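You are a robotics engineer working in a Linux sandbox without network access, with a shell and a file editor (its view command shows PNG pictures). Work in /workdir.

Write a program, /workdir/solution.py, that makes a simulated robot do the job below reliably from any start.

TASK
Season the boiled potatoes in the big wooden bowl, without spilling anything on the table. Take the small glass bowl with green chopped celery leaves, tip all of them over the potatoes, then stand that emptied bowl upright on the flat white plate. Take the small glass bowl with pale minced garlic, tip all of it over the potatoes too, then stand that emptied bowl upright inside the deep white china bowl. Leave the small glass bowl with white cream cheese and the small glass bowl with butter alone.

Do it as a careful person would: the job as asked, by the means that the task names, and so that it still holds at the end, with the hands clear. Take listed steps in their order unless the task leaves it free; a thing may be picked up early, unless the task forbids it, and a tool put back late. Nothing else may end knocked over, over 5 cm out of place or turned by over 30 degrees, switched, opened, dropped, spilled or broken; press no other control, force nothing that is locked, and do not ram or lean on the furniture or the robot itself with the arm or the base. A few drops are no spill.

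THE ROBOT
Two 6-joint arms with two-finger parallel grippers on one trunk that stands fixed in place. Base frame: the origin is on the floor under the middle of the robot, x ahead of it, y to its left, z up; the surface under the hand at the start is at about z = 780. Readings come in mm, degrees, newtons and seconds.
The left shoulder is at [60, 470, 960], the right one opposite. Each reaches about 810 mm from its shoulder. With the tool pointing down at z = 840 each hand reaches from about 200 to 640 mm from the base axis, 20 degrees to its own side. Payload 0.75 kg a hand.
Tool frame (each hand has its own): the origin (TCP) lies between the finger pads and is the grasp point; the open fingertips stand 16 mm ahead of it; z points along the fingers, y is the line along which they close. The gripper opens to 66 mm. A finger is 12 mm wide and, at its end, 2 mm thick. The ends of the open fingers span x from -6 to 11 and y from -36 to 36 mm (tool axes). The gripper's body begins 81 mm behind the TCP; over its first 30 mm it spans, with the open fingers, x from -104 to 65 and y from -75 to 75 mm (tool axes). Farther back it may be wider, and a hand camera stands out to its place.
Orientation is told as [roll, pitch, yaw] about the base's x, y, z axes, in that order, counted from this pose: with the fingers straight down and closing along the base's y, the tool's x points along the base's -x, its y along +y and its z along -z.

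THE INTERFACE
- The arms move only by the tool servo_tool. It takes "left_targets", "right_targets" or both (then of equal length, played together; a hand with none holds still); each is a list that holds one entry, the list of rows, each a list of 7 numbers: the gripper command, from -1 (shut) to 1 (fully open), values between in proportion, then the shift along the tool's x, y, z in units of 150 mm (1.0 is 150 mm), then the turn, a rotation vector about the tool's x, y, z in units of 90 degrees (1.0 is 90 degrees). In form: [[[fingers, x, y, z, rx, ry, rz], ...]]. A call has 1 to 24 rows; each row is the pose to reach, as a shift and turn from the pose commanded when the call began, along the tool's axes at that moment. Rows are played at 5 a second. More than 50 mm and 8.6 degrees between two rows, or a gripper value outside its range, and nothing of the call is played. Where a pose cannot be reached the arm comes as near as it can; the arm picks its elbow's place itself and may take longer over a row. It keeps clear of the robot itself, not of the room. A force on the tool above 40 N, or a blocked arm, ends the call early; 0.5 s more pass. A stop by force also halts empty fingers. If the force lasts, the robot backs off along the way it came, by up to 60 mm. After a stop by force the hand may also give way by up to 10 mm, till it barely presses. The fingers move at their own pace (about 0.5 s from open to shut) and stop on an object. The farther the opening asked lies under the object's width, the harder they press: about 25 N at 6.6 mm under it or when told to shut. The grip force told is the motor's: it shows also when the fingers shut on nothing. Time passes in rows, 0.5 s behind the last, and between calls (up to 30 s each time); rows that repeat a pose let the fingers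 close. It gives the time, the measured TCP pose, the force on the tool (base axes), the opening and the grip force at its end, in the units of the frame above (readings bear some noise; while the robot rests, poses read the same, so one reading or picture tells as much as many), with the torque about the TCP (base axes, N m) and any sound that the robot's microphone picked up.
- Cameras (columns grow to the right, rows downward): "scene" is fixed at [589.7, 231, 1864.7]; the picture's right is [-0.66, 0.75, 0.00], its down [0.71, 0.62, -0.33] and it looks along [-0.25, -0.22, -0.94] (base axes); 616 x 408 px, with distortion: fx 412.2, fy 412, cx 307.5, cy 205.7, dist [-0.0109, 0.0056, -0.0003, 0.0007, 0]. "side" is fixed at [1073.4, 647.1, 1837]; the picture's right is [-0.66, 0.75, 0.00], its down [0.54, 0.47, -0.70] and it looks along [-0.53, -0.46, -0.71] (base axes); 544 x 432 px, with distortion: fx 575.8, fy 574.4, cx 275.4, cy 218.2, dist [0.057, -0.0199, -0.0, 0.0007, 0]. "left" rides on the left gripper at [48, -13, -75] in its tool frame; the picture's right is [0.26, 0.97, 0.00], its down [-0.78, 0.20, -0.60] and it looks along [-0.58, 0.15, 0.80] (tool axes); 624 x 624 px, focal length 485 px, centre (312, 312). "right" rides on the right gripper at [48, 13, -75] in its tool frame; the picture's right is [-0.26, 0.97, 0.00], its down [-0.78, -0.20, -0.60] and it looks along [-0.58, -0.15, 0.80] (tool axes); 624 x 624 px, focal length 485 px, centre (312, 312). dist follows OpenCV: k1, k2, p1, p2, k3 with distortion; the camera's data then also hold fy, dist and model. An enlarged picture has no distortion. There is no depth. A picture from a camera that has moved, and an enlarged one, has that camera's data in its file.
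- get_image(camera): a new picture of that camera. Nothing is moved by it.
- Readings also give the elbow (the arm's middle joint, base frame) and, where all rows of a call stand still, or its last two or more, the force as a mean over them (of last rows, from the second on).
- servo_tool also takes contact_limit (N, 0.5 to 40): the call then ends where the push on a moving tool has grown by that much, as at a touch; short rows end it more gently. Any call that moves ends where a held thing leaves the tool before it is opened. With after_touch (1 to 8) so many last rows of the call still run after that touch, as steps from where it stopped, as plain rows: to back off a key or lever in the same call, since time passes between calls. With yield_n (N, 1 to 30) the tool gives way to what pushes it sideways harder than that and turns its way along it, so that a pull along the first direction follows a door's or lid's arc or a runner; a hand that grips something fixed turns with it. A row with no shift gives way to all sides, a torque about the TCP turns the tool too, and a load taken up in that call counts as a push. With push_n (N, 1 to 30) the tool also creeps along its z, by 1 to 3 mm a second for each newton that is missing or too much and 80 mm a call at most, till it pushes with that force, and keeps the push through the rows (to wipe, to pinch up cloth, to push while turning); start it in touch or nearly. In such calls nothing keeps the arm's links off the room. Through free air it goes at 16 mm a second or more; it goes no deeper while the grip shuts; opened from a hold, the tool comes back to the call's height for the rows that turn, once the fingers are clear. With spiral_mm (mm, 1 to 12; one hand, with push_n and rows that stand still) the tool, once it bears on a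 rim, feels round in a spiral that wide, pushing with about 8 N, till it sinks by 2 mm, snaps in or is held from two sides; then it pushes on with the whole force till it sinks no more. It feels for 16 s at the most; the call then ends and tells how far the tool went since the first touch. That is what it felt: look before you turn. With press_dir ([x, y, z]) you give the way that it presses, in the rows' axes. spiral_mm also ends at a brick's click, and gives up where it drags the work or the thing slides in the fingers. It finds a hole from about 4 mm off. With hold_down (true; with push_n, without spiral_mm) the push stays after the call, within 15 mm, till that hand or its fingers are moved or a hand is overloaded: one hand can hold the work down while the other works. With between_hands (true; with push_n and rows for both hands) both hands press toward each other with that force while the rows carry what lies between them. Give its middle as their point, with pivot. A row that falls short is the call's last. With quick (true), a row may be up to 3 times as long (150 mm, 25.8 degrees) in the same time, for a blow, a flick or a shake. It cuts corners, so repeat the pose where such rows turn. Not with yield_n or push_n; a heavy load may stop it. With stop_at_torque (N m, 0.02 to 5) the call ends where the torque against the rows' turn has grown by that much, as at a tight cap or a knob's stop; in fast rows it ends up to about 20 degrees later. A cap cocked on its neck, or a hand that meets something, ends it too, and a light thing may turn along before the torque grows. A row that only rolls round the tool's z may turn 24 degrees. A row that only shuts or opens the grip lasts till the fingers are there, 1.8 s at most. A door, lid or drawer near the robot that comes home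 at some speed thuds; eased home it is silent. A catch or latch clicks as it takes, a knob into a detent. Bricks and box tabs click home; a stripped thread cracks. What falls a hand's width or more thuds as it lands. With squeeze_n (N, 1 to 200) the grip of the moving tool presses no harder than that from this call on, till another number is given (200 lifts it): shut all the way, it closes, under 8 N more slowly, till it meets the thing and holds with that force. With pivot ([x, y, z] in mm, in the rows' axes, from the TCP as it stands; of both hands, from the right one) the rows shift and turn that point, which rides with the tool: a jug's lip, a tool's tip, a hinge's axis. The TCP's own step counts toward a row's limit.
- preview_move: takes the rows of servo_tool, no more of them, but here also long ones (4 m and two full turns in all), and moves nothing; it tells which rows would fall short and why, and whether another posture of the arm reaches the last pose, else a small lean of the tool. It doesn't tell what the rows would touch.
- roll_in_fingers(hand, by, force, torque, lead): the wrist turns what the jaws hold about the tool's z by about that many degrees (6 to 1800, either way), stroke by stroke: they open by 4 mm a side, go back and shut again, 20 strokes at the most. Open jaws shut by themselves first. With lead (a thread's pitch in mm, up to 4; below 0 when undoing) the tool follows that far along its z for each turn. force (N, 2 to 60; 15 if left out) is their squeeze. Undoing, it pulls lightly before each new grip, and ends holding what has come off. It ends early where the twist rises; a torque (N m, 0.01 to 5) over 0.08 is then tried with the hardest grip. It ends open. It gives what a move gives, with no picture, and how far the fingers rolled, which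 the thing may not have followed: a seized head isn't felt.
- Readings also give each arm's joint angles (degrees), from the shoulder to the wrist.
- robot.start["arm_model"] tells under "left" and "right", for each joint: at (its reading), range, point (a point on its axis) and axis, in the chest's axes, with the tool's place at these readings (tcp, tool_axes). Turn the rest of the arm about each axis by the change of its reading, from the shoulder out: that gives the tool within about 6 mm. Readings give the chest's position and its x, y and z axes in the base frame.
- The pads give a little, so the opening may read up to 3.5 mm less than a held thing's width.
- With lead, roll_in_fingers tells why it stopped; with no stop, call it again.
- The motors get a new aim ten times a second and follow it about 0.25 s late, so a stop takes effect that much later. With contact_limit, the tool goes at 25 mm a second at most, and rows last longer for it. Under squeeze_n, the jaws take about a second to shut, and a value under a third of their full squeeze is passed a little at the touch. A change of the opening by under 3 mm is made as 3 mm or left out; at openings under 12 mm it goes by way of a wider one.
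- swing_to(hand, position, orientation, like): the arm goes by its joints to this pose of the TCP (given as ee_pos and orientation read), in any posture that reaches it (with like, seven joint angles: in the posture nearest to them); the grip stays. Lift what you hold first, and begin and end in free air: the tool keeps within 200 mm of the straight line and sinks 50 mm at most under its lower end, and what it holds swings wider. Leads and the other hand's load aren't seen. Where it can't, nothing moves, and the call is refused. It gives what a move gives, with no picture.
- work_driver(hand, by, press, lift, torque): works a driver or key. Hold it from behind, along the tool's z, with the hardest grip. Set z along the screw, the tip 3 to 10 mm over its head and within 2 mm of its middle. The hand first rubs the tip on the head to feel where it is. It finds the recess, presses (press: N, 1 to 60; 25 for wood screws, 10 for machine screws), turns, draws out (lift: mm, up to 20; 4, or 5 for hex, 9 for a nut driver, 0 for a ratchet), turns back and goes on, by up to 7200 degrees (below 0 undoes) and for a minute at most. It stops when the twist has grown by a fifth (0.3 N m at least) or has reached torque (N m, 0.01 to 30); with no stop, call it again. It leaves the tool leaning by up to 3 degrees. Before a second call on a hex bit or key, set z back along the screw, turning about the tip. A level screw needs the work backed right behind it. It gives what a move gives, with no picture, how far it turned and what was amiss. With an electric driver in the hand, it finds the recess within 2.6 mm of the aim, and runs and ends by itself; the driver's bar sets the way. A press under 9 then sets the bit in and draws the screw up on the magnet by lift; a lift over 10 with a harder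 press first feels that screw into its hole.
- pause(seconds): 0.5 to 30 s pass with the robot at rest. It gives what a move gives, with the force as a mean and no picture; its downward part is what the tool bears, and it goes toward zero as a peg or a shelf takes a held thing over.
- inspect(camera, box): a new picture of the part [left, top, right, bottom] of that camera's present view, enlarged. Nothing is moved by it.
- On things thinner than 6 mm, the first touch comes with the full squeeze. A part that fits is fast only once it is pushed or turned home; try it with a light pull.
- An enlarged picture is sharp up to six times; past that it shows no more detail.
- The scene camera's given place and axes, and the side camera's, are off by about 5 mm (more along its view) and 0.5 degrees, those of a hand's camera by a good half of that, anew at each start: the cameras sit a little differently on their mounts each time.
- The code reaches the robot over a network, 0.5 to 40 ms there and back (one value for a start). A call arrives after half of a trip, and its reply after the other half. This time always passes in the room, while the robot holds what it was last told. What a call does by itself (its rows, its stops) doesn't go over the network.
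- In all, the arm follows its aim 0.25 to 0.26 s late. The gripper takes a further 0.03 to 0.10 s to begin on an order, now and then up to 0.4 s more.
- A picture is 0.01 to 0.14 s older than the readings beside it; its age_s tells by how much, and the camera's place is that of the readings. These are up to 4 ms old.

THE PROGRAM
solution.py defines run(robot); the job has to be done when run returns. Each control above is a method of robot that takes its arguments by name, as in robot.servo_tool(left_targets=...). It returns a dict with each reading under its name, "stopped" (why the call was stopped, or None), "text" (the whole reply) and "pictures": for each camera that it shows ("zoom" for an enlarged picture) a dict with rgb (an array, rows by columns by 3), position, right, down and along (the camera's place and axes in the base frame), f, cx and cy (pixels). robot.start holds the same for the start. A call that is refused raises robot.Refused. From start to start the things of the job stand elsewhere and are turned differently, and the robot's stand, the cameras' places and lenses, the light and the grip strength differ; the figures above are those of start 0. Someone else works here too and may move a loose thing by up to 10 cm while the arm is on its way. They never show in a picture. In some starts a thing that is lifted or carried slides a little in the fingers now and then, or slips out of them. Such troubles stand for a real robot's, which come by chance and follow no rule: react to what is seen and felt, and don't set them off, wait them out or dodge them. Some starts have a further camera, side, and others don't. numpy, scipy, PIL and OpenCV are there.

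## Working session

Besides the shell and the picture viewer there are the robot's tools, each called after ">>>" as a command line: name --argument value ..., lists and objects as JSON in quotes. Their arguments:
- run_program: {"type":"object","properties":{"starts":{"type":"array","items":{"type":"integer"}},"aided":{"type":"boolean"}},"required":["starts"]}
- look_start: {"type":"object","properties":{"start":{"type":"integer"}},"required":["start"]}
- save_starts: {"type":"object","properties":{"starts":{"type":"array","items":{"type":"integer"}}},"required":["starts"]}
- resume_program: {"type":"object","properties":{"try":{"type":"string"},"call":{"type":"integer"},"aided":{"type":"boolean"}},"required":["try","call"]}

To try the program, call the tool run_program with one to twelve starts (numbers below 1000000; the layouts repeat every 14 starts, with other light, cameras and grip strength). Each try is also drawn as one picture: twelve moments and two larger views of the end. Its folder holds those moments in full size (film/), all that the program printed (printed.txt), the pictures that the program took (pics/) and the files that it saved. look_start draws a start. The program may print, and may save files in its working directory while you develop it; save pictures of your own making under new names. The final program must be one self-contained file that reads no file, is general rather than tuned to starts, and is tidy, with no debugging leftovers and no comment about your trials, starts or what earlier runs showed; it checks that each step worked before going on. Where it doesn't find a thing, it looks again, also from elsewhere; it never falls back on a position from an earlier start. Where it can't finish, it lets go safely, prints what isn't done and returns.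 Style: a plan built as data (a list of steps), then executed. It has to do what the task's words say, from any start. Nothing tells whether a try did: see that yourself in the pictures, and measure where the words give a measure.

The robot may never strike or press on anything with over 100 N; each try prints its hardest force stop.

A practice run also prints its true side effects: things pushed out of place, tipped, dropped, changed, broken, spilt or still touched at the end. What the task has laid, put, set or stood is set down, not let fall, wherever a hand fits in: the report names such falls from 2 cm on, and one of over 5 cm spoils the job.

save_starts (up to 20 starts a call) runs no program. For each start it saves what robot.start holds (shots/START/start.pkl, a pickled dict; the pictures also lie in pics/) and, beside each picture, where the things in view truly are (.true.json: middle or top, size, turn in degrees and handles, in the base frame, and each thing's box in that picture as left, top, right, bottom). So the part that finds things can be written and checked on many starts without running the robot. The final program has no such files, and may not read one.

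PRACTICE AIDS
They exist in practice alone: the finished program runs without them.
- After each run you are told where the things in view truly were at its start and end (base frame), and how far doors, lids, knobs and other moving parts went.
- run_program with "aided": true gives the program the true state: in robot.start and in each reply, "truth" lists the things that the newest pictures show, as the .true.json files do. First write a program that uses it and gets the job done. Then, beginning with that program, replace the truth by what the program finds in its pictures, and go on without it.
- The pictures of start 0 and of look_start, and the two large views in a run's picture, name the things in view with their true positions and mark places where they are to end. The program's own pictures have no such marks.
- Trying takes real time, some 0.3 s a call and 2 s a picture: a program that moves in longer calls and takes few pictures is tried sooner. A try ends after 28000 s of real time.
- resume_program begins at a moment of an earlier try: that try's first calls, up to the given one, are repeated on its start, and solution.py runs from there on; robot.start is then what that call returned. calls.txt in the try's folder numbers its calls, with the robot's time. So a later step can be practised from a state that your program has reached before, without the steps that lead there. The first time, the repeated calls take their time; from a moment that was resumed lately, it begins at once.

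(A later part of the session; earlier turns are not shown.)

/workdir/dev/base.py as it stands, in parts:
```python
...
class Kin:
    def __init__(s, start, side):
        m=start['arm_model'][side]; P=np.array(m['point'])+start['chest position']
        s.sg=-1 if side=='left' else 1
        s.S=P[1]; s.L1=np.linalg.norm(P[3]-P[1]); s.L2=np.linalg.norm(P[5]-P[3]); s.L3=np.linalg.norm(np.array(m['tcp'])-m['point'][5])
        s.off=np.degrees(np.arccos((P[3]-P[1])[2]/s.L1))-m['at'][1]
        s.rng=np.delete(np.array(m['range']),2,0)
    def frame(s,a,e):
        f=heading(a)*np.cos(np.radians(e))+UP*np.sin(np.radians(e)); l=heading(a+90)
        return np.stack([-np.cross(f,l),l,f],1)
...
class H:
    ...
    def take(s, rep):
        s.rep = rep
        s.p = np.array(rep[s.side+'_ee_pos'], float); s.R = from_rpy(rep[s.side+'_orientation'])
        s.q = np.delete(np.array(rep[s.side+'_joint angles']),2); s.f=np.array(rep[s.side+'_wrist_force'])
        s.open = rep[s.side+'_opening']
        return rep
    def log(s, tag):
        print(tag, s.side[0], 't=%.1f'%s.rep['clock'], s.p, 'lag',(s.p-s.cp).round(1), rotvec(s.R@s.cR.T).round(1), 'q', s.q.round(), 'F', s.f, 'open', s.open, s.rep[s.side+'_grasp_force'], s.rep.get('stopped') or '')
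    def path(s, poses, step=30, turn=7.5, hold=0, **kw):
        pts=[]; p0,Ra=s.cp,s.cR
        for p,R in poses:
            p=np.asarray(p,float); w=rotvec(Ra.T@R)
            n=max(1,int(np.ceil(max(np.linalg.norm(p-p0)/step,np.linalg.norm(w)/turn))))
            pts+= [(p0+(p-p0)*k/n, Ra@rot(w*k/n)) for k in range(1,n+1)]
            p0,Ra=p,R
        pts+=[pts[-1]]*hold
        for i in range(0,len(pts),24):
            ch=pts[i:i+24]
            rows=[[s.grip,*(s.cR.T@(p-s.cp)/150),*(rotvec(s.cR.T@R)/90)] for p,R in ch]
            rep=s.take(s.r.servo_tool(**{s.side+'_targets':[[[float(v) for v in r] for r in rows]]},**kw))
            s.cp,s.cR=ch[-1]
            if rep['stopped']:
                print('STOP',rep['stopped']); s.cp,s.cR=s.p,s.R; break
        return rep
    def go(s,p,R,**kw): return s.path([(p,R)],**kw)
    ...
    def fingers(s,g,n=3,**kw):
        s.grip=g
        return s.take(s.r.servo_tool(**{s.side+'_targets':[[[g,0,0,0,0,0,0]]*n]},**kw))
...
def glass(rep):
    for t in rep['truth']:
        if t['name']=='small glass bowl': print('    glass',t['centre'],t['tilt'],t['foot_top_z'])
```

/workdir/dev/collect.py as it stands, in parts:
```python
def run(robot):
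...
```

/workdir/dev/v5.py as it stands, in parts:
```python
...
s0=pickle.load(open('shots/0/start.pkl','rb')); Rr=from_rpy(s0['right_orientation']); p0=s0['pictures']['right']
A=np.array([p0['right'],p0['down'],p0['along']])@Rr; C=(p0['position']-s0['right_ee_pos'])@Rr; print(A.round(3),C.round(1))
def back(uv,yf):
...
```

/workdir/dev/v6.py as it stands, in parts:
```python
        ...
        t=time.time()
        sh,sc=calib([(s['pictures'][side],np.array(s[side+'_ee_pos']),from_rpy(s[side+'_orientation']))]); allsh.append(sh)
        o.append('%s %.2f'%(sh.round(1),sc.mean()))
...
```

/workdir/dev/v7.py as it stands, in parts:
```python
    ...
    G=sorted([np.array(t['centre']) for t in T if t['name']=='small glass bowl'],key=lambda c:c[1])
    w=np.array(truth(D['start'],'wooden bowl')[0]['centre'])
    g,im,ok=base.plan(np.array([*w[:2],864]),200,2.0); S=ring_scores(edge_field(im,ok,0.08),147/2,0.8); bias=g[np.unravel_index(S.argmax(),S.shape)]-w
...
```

```bash
cd /workdir; cat > dev/p1.py <<'E'
"""Season the potatoes from two small glass bowls, and stand each emptied bowl where it belongs.

A glass bowl is wider than the jaws, so it is pinched by its wall and emptied by rolling the wrist.
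The fixed cameras tell roughly where things are; the hand's camera guides the last centimetres.
Lengths are in mm, angles in degrees, places in the base frame.
"""
from dataclasses import dataclass

import cv2
import numpy as np
from scipy.optimize import least_squares
from scipy.signal import fftconvolve
from scipy.spatial.transform import Rotation


# ---------------------------------------------------------------- the things and the plan

TABLE = 780.0


@dataclass(frozen=True)
class Vessel:
    """A round vessel, known by the size of its rim and by what shows inside it."""
    name: str
    radius: float
    height: float
    inside: str
    floor: float = 0.0

    @property
    def rim_z(self):
        return TABLE + self.height


CELERY = Vessel("celery bowl", 43.5, 41.0, "green")
GARLIC = Vessel("garlic bowl", 43.5, 41.0, "pale grains")
WOOD = Vessel("wooden bowl", 147.0, 84.0, "brown")
PLATE = Vessel("white plate", 99.0, 19.0, "white", floor=6.0)
CHINA = Vessel("china bowl", 74.0, 67.0, "white", floor=8.0)
GLASS_RADIUS, GLASS_HEIGHT = CELERY.radius, CELERY.height
GLASS_FOOT = 25.0       # radius of a glass bowl's foot
GLASS_FLARE = 15.0      # lean of its wall
FILL_Z = TABLE + 20.0   # level of what it holds


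@dataclass(frozen=True)
class Step:
    action: str
    glass: Vessel
    target: Vessel
    words: str


PLAN = [
    Step("take", CELERY, PLATE, "take the celery bowl"),
    Step("tip", CELERY, WOOD, "tip the celery over the potatoes"),
    Step("stand", CELERY, PLATE, "stand the celery bowl on the plate"),
    Step("take", GARLIC, CHINA, "take the garlic bowl"),
    Step("tip", GARLIC, WOOD, "tip the garlic over the potatoes"),
    Step("stand", GARLIC, CHINA, "stand the garlic bowl in the china bowl"),
]


class Setback(Exception):
    """A step did not work out, and may be tried again."""


# ---------------------------------------------------------------- geometry

UP = np.array([0.0, 0.0, 1.0])
FLAT = np.array([1.0, 1.0, 0.0])
TOOL_DOWN = np.diag([-1.0, 1.0, -1.0])


def unit(v):
    return np.asarray(v, float) / np.linalg.norm(v)


def turn(vector):
    return Rotation.from_rotvec(np.asarray(vector, float), degrees=True).as_matrix()


def turn_vector(matrix):
    return Rotation.from_matrix(matrix).as_rotvec(degrees=True)


def heading(angle):
    return np.array([np.cos(np.radians(angle)), np.sin(np.radians(angle)), 0.0])


def bearing(v):
    return np.degrees(np.arctan2(v[1], v[0]))


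def angle_between(a, b):
    return np.degrees(np.arccos(np.clip(unit(a) @ unit(b), -1, 1)))


def apart(a, b):
    """Distance of two places as seen from above."""
    return np.linalg.norm((np.asarray(a) - b)[..., :2], axis=-1)


def at_height(place, z):
    return np.array([place[0], place[1], z])


def plane_axes(normal):
    first = unit(np.cross([0.0, 1.0, 0.0] if abs(normal[1]) < 0.9 else [1.0, 0.0, 0.0], normal))
    return first, np.cross(normal, first)


def spokes(normal, count):
    first, second = plane_axes(normal)
    angles = np.linspace(0, 2 * np.pi, count, endpoint=False)
    return np.outer(np.cos(angles), first) + np.outer(np.sin(angles), second)


def subdivide(start, poses, stride, twist):
    """Poses (place, axes) that lead from start through the given ones in small steps."""
    steps = []
    for (p0, r0), (p1, r1) in zip([start] + poses, poses):
        w = turn_vector(r0.T @ r1)
        n = max(1, int(np.ceil(max(np.linalg.norm(p1 - p0) / stride, np.linalg.norm(w) / twist))))
        steps += [(p0 + (p1 - p0) * k / n, r0 @ turn(w * k / n)) for k in range(1, n + 1)]
    return steps


# ---------------------------------------------------------------- reading pictures

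class View:
    """A picture and the camera that took it; shift corrects the camera's place, in its own axes."""

    def __init__(self, picture, shift=(0.0, 0.0, 0.0), white=None):
        self.rgb = np.asarray(picture["rgb"], np.float32)
        self.axes = np.array([picture["right"], picture["down"], picture["along"]], float)
        self.place = np.asarray(picture["position"], float) + np.asarray(shift) @ self.axes
        self.focal = np.array([picture["f"], picture.get("fy", picture["f"])], float)
        self.centre = np.array([picture["cx"], picture["cy"]], float)
        self.dist = np.asarray(picture.get("dist", np.zeros(5)), float)
        self.size = np.array(self.rgb.shape[1::-1])
        self.white = self.colour_cast() if white is None else white
        self.masked = np.zeros(self.rgb.shape[:2], np.uint8)

    def colour_cast(self):
        pixels = self.rgb.reshape(-1, 3)[::3] + 1
        top = pixels.max(1)
        greys = pixels[(pixels.min(1) > 0.72 * top) & (top > 50) & (top < 250)]
        if len(greys) < 100:
            return np.ones(3, np.float32)
        greys = greys[greys.mean(1) >= np.median(greys.mean(1))]
        return np.median(greys / greys.mean(1, keepdims=True), 0)

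    def project(self, points):
        seen = (np.asarray(points, float) - self.place) @ self.axes.T
        depth = np.maximum(seen[..., 2], 1e-3)
        x, y = np.clip(seen[..., 0] / depth, -3, 3), np.clip(seen[..., 1] / depth, -3, 3)
        k1, k2, p1, p2, k3 = self.dist
        r2 = np.minimum(x * x + y * y, 1.5)
        gain = 1 + r2 * (k1 + r2 * (k2 + r2 * k3))
        u = x * gain + 2 * p1 * x * y + p2 * (r2 + 2 * x * x)
        v = y * gain + 2 * p2 * x * y + p1 * (r2 + 2 * y * y)
        return np.stack([u, v], -1) * self.focal + self.centre - 0.5

    def pixel_size(self, place):
        return np.linalg.norm(place - self.place) / self.focal[0]

    def mask_disc(self, centre, normal, radius):
        outline = self.project(centre + radius * spokes(normal, 60))
        cv2.fillPoly(self.masked, [np.rint(outline).astype(np.int32)], 1)

    def sample(self, points, blur=0.0):
        """The colours at a grid of places, and which of these places are in view."""
        uv = self.project(points).astype(np.float32)
        image = cv2.GaussianBlur(self.rgb, (0, 0), blur) if blur > 0.3 else self.rgb
        colours = cv2.remap(image, uv[..., 0], uv[..., 1], cv2.INTER_LINEAR, borderMode=cv2.BORDER_REPLICATE)
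        free = cv2.remap(self.masked, uv[..., 0], uv[..., 1], cv2.INTER_NEAREST) == 0
        return colours, free & ((uv >= 1) & (uv <= self.size - 2)).all(-1)

    def plan(self, centre, half, step, normal=UP):
        """A square of the plane through centre, as seen square on: places, colours, in view."""
        first, second = plane_axes(normal)
        ticks = np.arange(-half, half + step / 2, step)
        grid = centre + ticks[None, :, None] * first + ticks[:, None, None] * second
        return (grid, *self.sample(grid, 0.4 * step / self.pixel_size(centre)))


def colour_mask(kind, image, white):
    """Where a plan shows that kind of stuff; pale grains show at a step of 1 mm."""
    image = (image + 4) / white
    level = np.log(image.mean(-1))
    tint = np.log(cv2.GaussianBlur(image, (0, 0), 1.5))
    yellow, red = (tint[..., 0] + tint[..., 1]) / 2 - tint[..., 2], tint[..., 0] - tint[..., 1]
    grain = cv2.GaussianBlur(np.abs(level - cv2.GaussianBlur(level, (0, 0), 1.6)), (0, 0), 1.5)
    return {
        "green": (yellow > 0.35) & (red < 0.03),
        "pale grains": (yellow > 0.06) & (yellow < 0.28) & (np.abs(red) < 0.08) & (grain > 0.03) & (level > np.log(70)),
        "brown": (yellow > 0.35) & (red > 0.25),
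        "white": (np.abs(yellow) < 0.2) & (np.abs(red) < 0.12) & (level > np.log(55)),
        "milk": (np.abs(yellow) < 0.12) & (grain < 0.015) & (level > np.log(130)),
        "purple": (yellow < -0.12) & (red > 0.06) & (level > np.log(45)),
    }[kind]


def share_within(mask, outer, inner=0.0):
    """For each pixel, the share of the mask in a ring about it."""
    ticks = np.arange(-int(outer), int(outer) + 1)
    distance = np.hypot(*np.meshgrid(ticks, ticks))
    kernel = ((distance <= outer) & (distance >= inner)).astype(float)
    return fftconvolve(mask.astype(float), kernel / kernel.sum(), mode="same")


def edge_field(image, valid, floor=0.08):
    """Edges as complex numbers: twice their direction, and a strength that levels off at 1."""
    level = np.sqrt(cv2.GaussianBlur(image, (0, 0), 0.8) + 10)
    slope = (cv2.Sobel(level, cv2.CV_32F, 1, 0) + 1j * cv2.Sobel(level, cv2.CV_32F, 0, 1)) / 8
    field = (slope ** 2).mean(-1) / ((np.abs(slope) ** 2).mean(-1) + floor ** 2)
    return field * cv2.erode(valid.astype(np.uint8), np.ones((5, 5), np.uint8))


def ring_scores(field, radius, width):
    """For each pixel, the share of a circle about it along which edges run."""
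    reach = int(radius + 3 * width + 1)
    ticks = np.arange(-reach, reach + 1)
    offset = ticks[None, :] + 1j * ticks[:, None]
    weight = np.exp(-0.5 * ((np.abs(offset) - radius) / width) ** 2)
    kernel = weight * np.exp(-2j * np.angle(offset)) / weight.sum()
    return fftconvolve(field, kernel.astype(np.complex64), mode="same").real


def peak(scores, grid):
    at = np.unravel_index(scores.argmax(), scores.shape)
    return float(scores[at]), grid[at]


def match_vessel(view, vessel, guess, reach, step=2.0, shown=0.3):
    """Score and middle of the best rim of a large vessel within reach of guess."""
    grid, image, valid = view.plan(guess, reach + vessel.radius + 10, step)
    radius = vessel.radius / step
    scores = ring_scores(edge_field(image, valid), radius, 0.9)
    inside = share_within(colour_mask(vessel.inside, image, view.white) & valid, 0.95 * radius, 0.7 * radius)
    return peak(scores * np.clip(inside / shown, 0, 1) * (apart(grid, guess) <= reach), grid)


def match_filling(view, glass, guess, reach, wood):
    """Share and middle of the patch outside the wooden bowl that looks most like that bowl's filling."""
    grid, image, valid = view.plan(at_height(guess, FILL_Z), reach + 25, 1.0)
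    share = share_within(colour_mask(glass.inside, image, view.white) & valid, 22)
    return peak(share * (apart(grid, guess) <= reach) * (apart(grid, wood) > WOOD.radius), grid)


def match_ring(view, guess, reach):
    """Score and middle of the best ring of a glass bowl's size, in a picture from afar."""
    grid, image, valid = view.plan(guess, reach + GLASS_RADIUS + 8, 1.0)
    scores = ring_scores(edge_field(image, valid), GLASS_RADIUS - 1, 1.0)
    return peak(scores * (apart(grid, guess) <= reach), grid)


def match_glass(view, guess, normal, reach, spread):
    """Score and middle of a glass rim in a close picture; its apparent size gives its distance."""
    step = 0.6
    grid, image, valid = view.plan(guess, reach + GLASS_RADIUS * (1 + spread) + 8, step, normal)
    field = edge_field(image, valid)
    near = np.linalg.norm(grid - guess, axis=-1) <= reach
    radii = np.arange(1 - spread, 1 + spread + 0.06, 0.018) * GLASS_RADIUS
    rings = [ring_scores(field, r / step - 1.2, 1.3) for r in radii]
    best = (0.0, guess)
    for radius, ring, beyond in zip(radii, rings, rings[3:]):
        score, centre = peak((ring - 0.6 * np.maximum(beyond, 0)) * near, grid)
        if score > best[0]:
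            best = (score, view.place + (centre - view.place) * GLASS_RADIUS / radius)
    return best


def trace_rim(view, centre, normal, window):
    """Points of the outermost clear edge near a glass rim, on up to 120 spokes."""
    rays = spokes(normal, 600)
    pixel = view.pixel_size(centre)
    radii = GLASS_RADIUS + np.arange(-window - 2 * pixel, window + 2 * pixel, pixel / 2)
    strip, valid = view.sample(centre + radii[:, None, None] * rays)
    level = cv2.GaussianBlur(np.sqrt(strip + 10), (0, 0), sigmaX=2.0, sigmaY=1.4)
    across, along = (np.sqrt((np.gradient(level, axis=axis) ** 2).mean(-1)) for axis in (0, 1))
    along *= (pixel / 2) / (2 * np.pi * GLASS_RADIUS / len(rays))
    points = []
    for k in range(0, len(rays), 5):
        g = across[:, k]
        edges = [i for i in range(3, len(g) - 3)
                 if g[i - 1] <= g[i] > g[i + 1] and g[i] > max(0.03, 0.35 * g.max(), 2 * along[i, k])]
        if edges and valid[:, k].all():
            points.append(centre + radii[edges[-1]] * rays[k])
    return np.array(points).reshape(-1, 3)


def fit_glass(view, centre, normal):
    """Refine a glass rim: the share of it that was traced, its middle and its axis."""
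    first, second = plane_axes(normal)
    slack = np.array([30.0, 30.0, 30.0, 5.0, 5.0])

    def circle(x):
        return centre + x[0] * first + x[1] * second + x[2] * normal, turn(x[3] * first + x[4] * second) @ normal

    def misses(x, rays):
        c, n = circle(x)
        hits = view.place + rays * (((c - view.place) @ n) / (rays @ n))[:, None]
        return np.linalg.norm(hits - c, axis=1) - GLASS_RADIUS

    def residuals(x, rays, scale):
        miss = misses(x, rays) / scale
        return np.concatenate([np.sign(miss) * np.sqrt(np.log1p(miss ** 2)), x / slack])

    x = np.zeros(5)
    for window in (3.0, 2.0, 1.2):
        rays = trace_rim(view, *circle(x), window) - view.place
        if len(rays) < 12:
            return 0.0, centre, normal
        x = least_squares(residuals, x, args=(rays, 0.2 * window)).x
    return (np.sum(np.abs(misses(x, rays)) < 0.42) / 120, *circle(x))


# Outline edges near the tip of one open finger, in tool axes; the other finger mirrors them.
FINGER_EDGES = np.array([[[-2.9, 33.0, 16.0], [6.7, 33.0, 16.0]],
                         [[-2.9, 33.0, 16.0], [-14.4, 33.0, -35.0]],
                         [[6.7, 34.6, 16.0], [12.3, 50.7, -15.0]]])


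def match_fingers(picture, place, axes):
    """Score and shift of a hand's camera on its mount, from where it shows the open fingers."""
    view = View(picture)
    edges = np.concatenate([FINGER_EDGES, FINGER_EDGES * [1, -1, 1]])
    t = np.linspace(0.06, 0.94, 24)[:, None]
    seen = (place + (edges[:, None, 0] * (1 - t) + edges[:, None, 1] * t) @ axes.T - view.place) @ view.axes.T

    def pixels(shifts):
        d = seen - shifts[..., None, None, :]
        return d[..., :2] / d[..., 2:] * view.focal + view.centre - 0.5

    runs = np.diff(pixels(np.zeros(3))[:, [0, -1]], axis=1)[:, 0]
    field = edge_field(view.rgb, view.masked == 0, 0.15)
    aligned = [(-field * np.exp(-2j * np.arctan2(run[1], run[0]))).real for run in runs]
    score, shift = 0.0, np.zeros(3)
    for blur, ticks in ((2.5, np.linspace(-11, 11, 31)), (1.0, np.linspace(-1.2, 1.2, 13))):
        shifts = shift + np.stack(np.meshgrid(ticks, ticks, ticks), -1).reshape(-1, 3)
        uv = np.clip(np.rint(pixels(shifts)).astype(int), 0, view.size - 1)
        scores = [cv2.GaussianBlur(m, (0, 0), blur)[uv[:, k, :, 1], uv[:, k, :, 0]].mean(-1) for k, m in enumerate(aligned)]
        score, shift = peak(np.mean(scores, 0), shifts)
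    return score, shift


E
cat > dev/p2.py <<'E'
# ---------------------------------------------------------------- the arms

JAW_SPAN = 66.0
PARKED = np.array([-30.0, 5.0, 75.0, 0.0, 100.0, 60.0])
SAG = 20.0  # how far a rising hand stays under its command


class Linkage:
    """Kinematics of one arm: turntable, shoulder, elbow and a spherical wrist."""

    def __init__(self, model, chest, sense):
        points = np.array(model["point"]) + chest
        self.sense = sense
        self.shoulder = points[1]
        self.upper = np.linalg.norm(points[3] - points[1])
        self.fore = np.linalg.norm(points[5] - points[3])
        self.hand = np.linalg.norm(np.array(model["tcp"]) + chest - points[5])
        self.crank = angle_between(points[3] - points[1], UP) * np.sign(model["at"][1] + 11) - model["at"][1]
        self.limits = np.delete(np.array(model["range"]), 2, 0)

    @staticmethod
    def forearm_axes(azimuth, rise):
        ahead = heading(azimuth) * np.cos(np.radians(rise)) + UP * np.sin(np.radians(rise))
        left = heading(azimuth + 90)
        return np.stack([np.cross(left, ahead), left, ahead], 1)

    def pose(self, q):
        azimuth, lean = self.sense * q[0], np.radians(q[1] + self.crank)
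        elbow = self.shoulder + self.upper * (heading(azimuth) * np.sin(lean) + UP * np.cos(lean))
        forearm = self.forearm_axes(azimuth, 90 - q[1] - q[2])
        wrist = Rotation.from_euler("ZYZ", [self.sense * q[3], q[4], self.sense * q[5]], degrees=True)
        axes = forearm @ wrist.as_matrix()
        return elbow + self.fore * forearm[:, 2] + self.hand * axes[:, 2], axes

    def wrist(self, place, axes):
        """The wrist's place relative to the shoulder."""
        return place - self.hand * axes[:, 2] - self.shoulder

    def joints(self, place, axes):
        """Joint angles with the elbow up and the wrist bent forward; None beyond reach."""
        wrist = self.wrist(place, axes)
        out, span = np.hypot(*wrist[:2]), np.linalg.norm(wrist)
        if not 60 < span < self.upper + self.fore - 2:
            return None
        lean = np.arctan2(out, wrist[2]) - np.arccos((self.upper ** 2 + span ** 2 - self.fore ** 2) / (2 * self.upper * span))
        rise = np.degrees(np.arctan2(wrist[2] - self.upper * np.cos(lean), out - self.upper * np.sin(lean)))
        m = self.forearm_axes(bearing(wrist), rise).T @ axes
        shoulder = np.degrees(lean) - self.crank
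        return np.array([self.sense * bearing(wrist), shoulder, 90 - shoulder - rise, self.sense * bearing(m[:, 2]),
                         angle_between(m[:, 2], UP), self.sense * bearing([-m[2, 0], m[2, 1]])])

    def margin(self, poses):
        """Degrees that a run of close poses keeps from limits and singular postures; below 0 it fails."""
        q = [self.joints(*pose) for pose in poses]
        if any(row is None for row in q):
            return -1.0
        q = np.array(q)
        if np.abs(np.diff(q, axis=0)).max(initial=0) > 45:
            return -1.0
        return min((q - self.limits[:, 0]).min() - 6, (self.limits[:, 1] - q).min() - 6, q[:, 4].min() - 12, q[:, 2].min() - 12)


class Arm:
    """One arm with its hand and camera. It keeps both the pose it read last and the pose it was told."""

    def __init__(self, robot, side):
        self.robot, self.side = robot, side
        self.sense = 1 if side == "right" else -1
        self.linkage = Linkage(robot.start["arm_model"][side], np.array(robot.start["chest position"]), self.sense)
        self.read(robot.start)
        self.told = self.pose
        self.gap = JAW_SPAN
        self.mount_score, self.mount_shift = 0.0, np.zeros(3)

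    def read(self, reply):
        self.place = np.array(reply[self.side + "_ee_pos"], float)
        self.axes = Rotation.from_euler("xyz", reply[self.side + "_orientation"], degrees=True).as_matrix() @ TOOL_DOWN
        self.joints = np.delete(np.array(reply[self.side + "_joint angles"], float), 2)
        self.force = np.array(reply[self.side + "_wrist_force"], float)
        self.opening = reply[self.side + "_opening"]

    @property
    def pose(self):
        return self.place, self.axes

    def play(self, poses):
        """Play the poses, one a row."""
        for first in range(0, len(poses), 24):
            part = poses[first:first + 24]
            place, axes = self.told
            rows = [[2 * self.gap / JAW_SPAN - 1, *((p - place) @ axes / 150).tolist(), *(turn_vector(axes.T @ r) / 90).tolist()]
                    for p, r in part]
            reply = self.robot.servo_tool(**{self.side + "_targets": [rows]})
            self.read(reply)
            self.told = self.pose if reply["stopped"] else part[-1]
            if reply["stopped"]:
                raise Setback(f"the {self.side} arm was stopped: {reply['stopped']}")

    def follow(self, poses, stride=25.0, twist=7.0):
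        self.play(subdivide(self.told, poses, stride, twist))

    def shift(self, offset, stride=25.0):
        self.follow([(self.told[0] + offset, self.told[1])], stride)

    def steer(self, place, axes, stride=12.0):
        """Bring the pose as read to this one, allowing for how far the arm now trails its command."""
        self.follow([(self.told[0] + place - self.place, axes @ self.axes.T @ self.told[1])], stride)

    def swing(self, joints):
        """Go by the joints to a posture, in an arch over the table."""
        shares = np.linspace(0, 1, int(np.abs(joints - self.joints).max() / 2) + 2)[1:]
        arch = np.array([0, -min(10.0, np.abs(joints - self.joints).max() / 6), 0, 0, 0, 0])
        fine = [self.linkage.pose(self.joints + s * (joints - self.joints) + np.sin(np.pi * s) * arch) for s in shares]
        poses = [self.told]
        for pose, following in zip(fine, fine[1:] + [None]):
            if following is None or len(subdivide(poses[-1], [following], 40.0, 8.0)) > 1:
                poses.append(pose)
        self.follow(poses[1:], 40.0, 8.0)

    def rest(self, rows):
        self.play([self.told] * rows)

    def set_jaws(self, gap):
        self.gap = gap
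        self.rest(4)

    def calibrate(self, picture):
        """Learn how the camera sits on its mount, if this picture shows the open fingers better than any before."""
        score, shift = match_fingers(picture, *self.pose)
        if score > max(self.mount_score, 0.3):
            self.mount_score, self.mount_shift = score, shift

    def look(self):
        picture = self.robot.get_image(camera=self.side)["pictures"][self.side]
        if self.mount_score < 0.5 and self.opening > JAW_SPAN - 1:
            self.calibrate(picture)
        return View(picture, self.mount_shift)


# ---------------------------------------------------------------- planning the poses

# Corner points of the hand behind the fingers, in tool axes: finger roots, rail, both camera housings, wrist.
HAND_BODY = np.array([[x, y * sense, z] for sense in (1, -1) for x, y, z in (
    (-20, 40, -65), (35, 40, -65), (-22, 75, -81), (25, 75, -81), (-22, 75, -111), (25, 75, -111), (-22, 38, -81),
    (65, 25, -75), (65, 25, -111), (-63, 22, -105), (-104, 22, -93), (-113, 22, -116), (-85, 22, -135),
    (-35, 35, -150), (35, 35, -150), (-35, 35, -200), (35, 35, -200))], float)
STAND_FRONT, STAND_TOP = 175.0, 840.0  # the shelf that bears the arms
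GRIP_DEPTH = 9.0                       # of the grasp point under the rim
HOVER, NEAR = 105.0, 45.0              # heights over the grasp from which the hand looks
CARRY_Z = TABLE + 160.0                # of a glass rim on its way
LIP_Z = TABLE + 105.0                  # of a glass bowl's lowest point over the potatoes


def clearance(points, obstacles):
    """Least distance of points from the table, the stand and upright cylinders (x, y, radius, top)."""
    room = min(points[:, 2].min() - TABLE,
               np.hypot(np.maximum(points[:, 0] - STAND_FRONT, 0), np.maximum(points[:, 2] - STAND_TOP, 0)).min())
    for x, y, radius, top in obstacles:
        beside, above = apart(points, np.array([x, y, 0.0])) - radius, points[:, 2] - top
        outside = np.hypot(np.maximum(beside, 0), np.maximum(above, 0))
        room = min(room, np.where(outside > 0, outside, np.maximum(beside, above)).min())
    return room


def hand_clearance(poses, obstacles):
    return clearance(np.concatenate([place + HAND_BODY @ axes.T for place, axes in poses]), obstacles)


@dataclass
class Grip:
    """How a glass bowl sits in a hand: its rim's middle and axis in tool axes, and the tool's axes
    that keep it level with the fingers pointing along the base's x."""
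    centre: np.ndarray
    axis: np.ndarray
    level: np.ndarray

    @classmethod
    def pinch(cls, sense, slant):
        """A pinch of the wall on the arm's own side, with slanted fingers and the camera on top."""
        flare, slant = np.radians([GLASS_FLARE, slant])
        ahead, outward = heading(0), heading(-90 * sense)
        down_wall = -UP * np.cos(flare) - outward * np.sin(flare)
        z = down_wall * np.cos(slant) + ahead * np.sin(slant)
        x = ahead * np.cos(slant) - down_wall * np.sin(slant)
        axes = np.stack([x, np.cross(z, x), z], 1)
        return cls(-(outward * (GLASS_RADIUS - 2.5) + down_wall * GRIP_DEPTH) @ axes, UP @ axes, axes)

    def as_seen(self, centre, axis):
        tilted = self.level @ axis
        normal = np.cross(tilted, UP)
        return Grip(centre, axis, turn(normal / max(np.linalg.norm(normal), 1e-9) * angle_between(tilted, UP)) @ self.level)

    def upright(self, rim, azimuth):
        axes = turn(UP * azimuth) @ self.level
        return rim - axes @ self.centre, axes

    def rim(self, place, axes):
        return place + axes @ self.centre

    def azimuth(self, axes):
        return bearing((axes @ self.level.T)[:, 0])

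    def way_out(self, axes):
        """The direction up the bowl's wall, along which open fingers come and go."""
        across = axes[:, 1]
        return unit(UP - (UP @ across) * across)


def choose_azimuth(arm, grip, rim, obstacles, start=None):
    """Merit and direction of the fingers for the best way to have the bowl upright at rim."""
    toward = bearing(rim - arm.linkage.shoulder)
    best = (-np.inf, None)
    for swerve in range(10, 125, 5):
        azimuth = toward + arm.sense * swerve
        low, high = grip.upright(rim, azimuth), grip.upright(rim + HOVER * UP, azimuth)
        way = subdivide(start, [high], 30.0, 8.0) if start else [high]
        margin = arm.linkage.margin(way + subdivide(high, [low], 30.0, 8.0))
        room = hand_clearance([low], obstacles)
        if margin >= 0 and room >= 4:
            merit = min(room, 30) + min(margin, 15) - 0.15 * abs(swerve - 35)
            best = max(best, (merit, azimuth))
    return best


def pour_poses(arm, grip, aim, azimuth, roll, rise, obstacles):
    """Poses that roll the bowl over with its lip above aim, and how far the stream falls short of aim."""
    poses, shortfall = [], 0.0
    for share in np.linspace(0, 1, 23):
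        axes = (turn(heading(azimuth - 90) * rise * share ** 1.3 + 0 * UP) @ turn(UP * azimuth)
                @ grip.level @ turn(-UP * arm.sense * roll * share))
        axis = axes @ grip.axis
        slope = np.hypot(*axis[:2])
        hang = max(GLASS_RADIUS * slope, GLASS_HEIGHT * axis[2] + (GLASS_FOOT + 6) * slope)
        rim = at_height(aim, LIP_Z + hang + 12 * max(axis[2], 0)) - FLAT * axis * (15 + GLASS_RADIUS * axis[2])
        place = rim - axes @ grip.centre
        for _ in range(3):
            place = place + UP * max(0.0, 25 - hand_clearance([(place, axes)], obstacles))
        wrist = arm.linkage.wrist(place, axes)
        reach = np.sqrt(max((arm.linkage.upper + arm.linkage.fore - 22) ** 2 - wrist[2] ** 2, 0))
        short = max(0.0, np.hypot(*wrist[:2]) - reach)
        poses.append((place - short * unit(FLAT * wrist), axes))
        shortfall = max(shortfall, short - 1.5 * max(0.0, 65 - angle_between(axis, UP)))
    return poses, shortfall


def choose_pour(arm, grip, aim, obstacles, start):
    """The best run of poses from an upright bowl to one turned over above aim; None if there is none."""
    toward = bearing(aim - arm.linkage.shoulder)
    best = (-np.inf, None)
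    for swerve in range(0, 50, 5):
        for roll, rise in ((165, 65), (150, 70), (135, 76)):
            poses, shortfall = pour_poses(arm, grip, aim, toward + arm.sense * swerve, roll, rise, obstacles)
            margin = arm.linkage.margin(subdivide(start, poses[:1], 30.0, 8.0) + poses)
            tilt = angle_between(poses[-1][1] @ grip.axis, UP)
            merit = min(margin, 12) - 0.4 * shortfall + min(tilt, 138)
            if margin >= 0 and shortfall < 70 and tilt > 120 and merit > best[0]:
                best = (merit, poses)
    return best[1]


E
sed -i 's/ + 0 \* UP) @ turn(UP \* azimuth)/) @ turn(UP * azimuth)/' dev/p2.py
cat > dev/t1.py <<'E'
import pickle,time,types,json,glob
exec(open('dev/p1.py').read()+open('dev/p2.py').read())
np.set_printoptions(suppress=True,linewidth=200)
for i in range(14):
    s=pickle.load(open(f'shots/{i}/start.pkl','rb')); rb=types.SimpleNamespace(start=s)
    T={}
    for f in glob.glob(f'shots/{i}/pics/*.true.json'):
        for t in json.load(open(f))['things']: T[(t['name'],tuple(t['centre']))]=t
    get=lambda n:sorted([np.array(c) for (m,c) in T if m==n],key=lambda c:c[1])
    w=get('wooden bowl')[0]; G=get('small glass bowl'); pl=get('side plate')[0]; ch=get('serving dish')[0]
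    ob={WOOD:(*w[:2],148,865),PLATE:(*pl[:2],100,800),CHINA:(*ch[:2],75,848),'jug':(w[0]+170,w[1]+150,100,900)}
    for k in np.linspace(0,1,6): ob[k]=(*(w[:2]+(1-k)*np.array([-50,45])+k*np.array([-181,-92])),14,835+k*80)
    o=[]
    for side,g,goal in(('right',G[0],pl),('left',G[-1],ch)):
        a=Arm(rb,side); gr=Grip.pinch(a.sense,35); rim=at_height(g,821); t=time.time()
        m,az=choose_azimuth(a,gr,rim,list(ob.values()))
        st=gr.upright(at_height(rim,CARRY_Z),az)
        P=choose_pour(a,gr,w,list(ob.values()),st)
        m2,az2=choose_azimuth(a,gr,at_height(goal,829),list(ob.values()),P[0])
        q=np.array([a.linkage.joints(*p) for p in P]); r=np.array([gr.rim(*p) for p in P])
        o.append('%s take %.0f m%.0f pour az%.0f tilt%.0f q5min %.0f qend %s z %.0f..%.0f off %.0f,%.0f put %.0f m%.0f %.1fs'%(side[0],az,m,gr.azimuth(P[0][1]),angle_between(P[-1][1]@gr.axis,UP),q[:,4].min(),q[-1,3:].round(),r[:,2].min(),r[:,2].max(),apart(r[0],w),apart(r[11],w),az2,m2,time.time()-t))
    print(i,'\n  '.join(o))
print(a.linkage.crank)
E
python3 dev/t1.py
```

```text
0 r take 61 m45 pour az55 tilt138 q5min 29 qend [ 147.   60. -135.] z 925..969 off 5,28 put 63 m45 0.9s
  l take -53 m45 pour az-55 tilt138 q5min 29 qend [ 147.   60. -135.] z 925..966 off 5,28 put -68 m38 0.9s
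1 r take 64 m45 pour az53 tilt138 q5min 24 qend [ 156.   62. -143.] z 925..973 off 0,28 put 74 m45 0.8s
  l take -64 m45 pour az-53 tilt138 q5min 24 qend [ 156.   63. -143.] z 925..966 off 0,28 put -65 m38 0.5s
2 r take 61 m45 pour az55 tilt138 q5min 29 qend [ 147.   60. -135.] z 925..969 off 5,28 put 69 m45 0.5s
  l take -57 m45 pour az-55 tilt138 q5min 29 qend [ 147.   60. -135.] z 925..966 off 5,28 put -71 m38 0.5s
3 r take 61 m45 pour az55 tilt138 q5min 29 qend [ 147.   60. -135.] z 925..969 off 5,28 put 69 m45 0.5s
  l take -58 m45 pour az-55 tilt138 q5min 29 qend [ 147.   60. -135.] z 925..966 off 5,28 put -65 m38 0.5s
4 r take 64 m45 pour az53 tilt138 q5min 24 qend [ 156.   62. -143.] z 925..973 off 0,28 put 74 m45 0.5s
  l take -53 m45 pour az-53 tilt138 q5min 24 qend [ 156.   63. -143.] z 925..966 off 0,28 put -69 m38 0.5s
5 r take 68 m45 pour az61 tilt138 q5min 29 qend [ 147.   60. -135.] z 925..966 off 9,28 put 79 m45 0.5s
  l take -52 m45 pour az-50 tilt138 q5min 25 qend [ 157.   67. -145.] z 925..966 off 0,28 put -51 m38 0.5s
6 r take 61 m44 pour az53 tilt144 q5min 25 qend [ 157.   64. -112.] z 928..972 off 31,30 put 75 m44 0.5s
  l take -47 m45 pour az-47 tilt138 q5min 24 qend [ 156.   63. -143.] z 925..966 off 0,28 put -61 m38 0.5s
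7 r take 44 m43 pour az47 tilt144 q5min 25 qend [ 157.   64. -112.] z 928..973 off 31,30 put 66 m44 0.5s
  l take -46 m45 pour az-47 tilt144 q5min 25 qend [ 157.   64. -112.] z 928..972 off 31,30 put -64 m36 0.5s
8 r take 38 m41 pour az50 tilt144 q5min 24 qend [ 156.   58. -110.] z 928..972 off 65,9 put 71 m44 0.5s
  l take -53 m45 pour az-49 tilt138 q5min 29 qend [ 147.   60. -135.] z 925..966 off 8,28 put -52 m38 0.5s
9 r take 61 m45 pour az55 tilt138 q5min 29 qend [ 147.   60. -135.] z 925..969 off 5,28 put 69 m45 0.5s
  l take -59 m45 pour az-55 tilt138 q5min 29 qend [ 147.   60. -135.] z 925..966 off 5,28 put -71 m38 0.4s
10 r take 44 m43 pour az47 tilt144 q5min 25 qend [ 157.   64. -112.] z 928..973 off 31,30 put 62 m43 0.5s
  l take -52 m45 pour az-47 tilt144 q5min 25 qend [ 157.   64. -112.] z 928..972 off 31,30 put -58 m35 0.4s
11 r take 38 m41 pour az50 tilt144 q5min 24 qend [ 156.   58. -110.] z 928..972 off 65,9 put 71 m44 0.4s
  l take -47 m45 pour az-49 tilt138 q5min 29 qend [ 147.   60. -135.] z 925..966 off 9,28 put -58 m38 0.5s
12 r take 61 m45 pour az55 tilt138 q5min 29 qend [ 147.   60. -135.] z 925..969 off 5,28 put 69 m45 0.9s
  l take -62 m45 pour az-55 tilt138 q5min 29 qend [ 147.   60. -135.] z 925..966 off 5,28 put -64 m38 0.9s
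13 r take 38 m41 pour az50 tilt144 q5min 24 qend [ 156.   58. -110.] z 928..972 off 65,9 put 67 m43 0.9s
  l take -56 m36 pour az-49 tilt138 q5min 29 qend [ 147.   60. -135.] z 925..966 off 9,28 put -46 m38 0.8s
11.2287884602843
```

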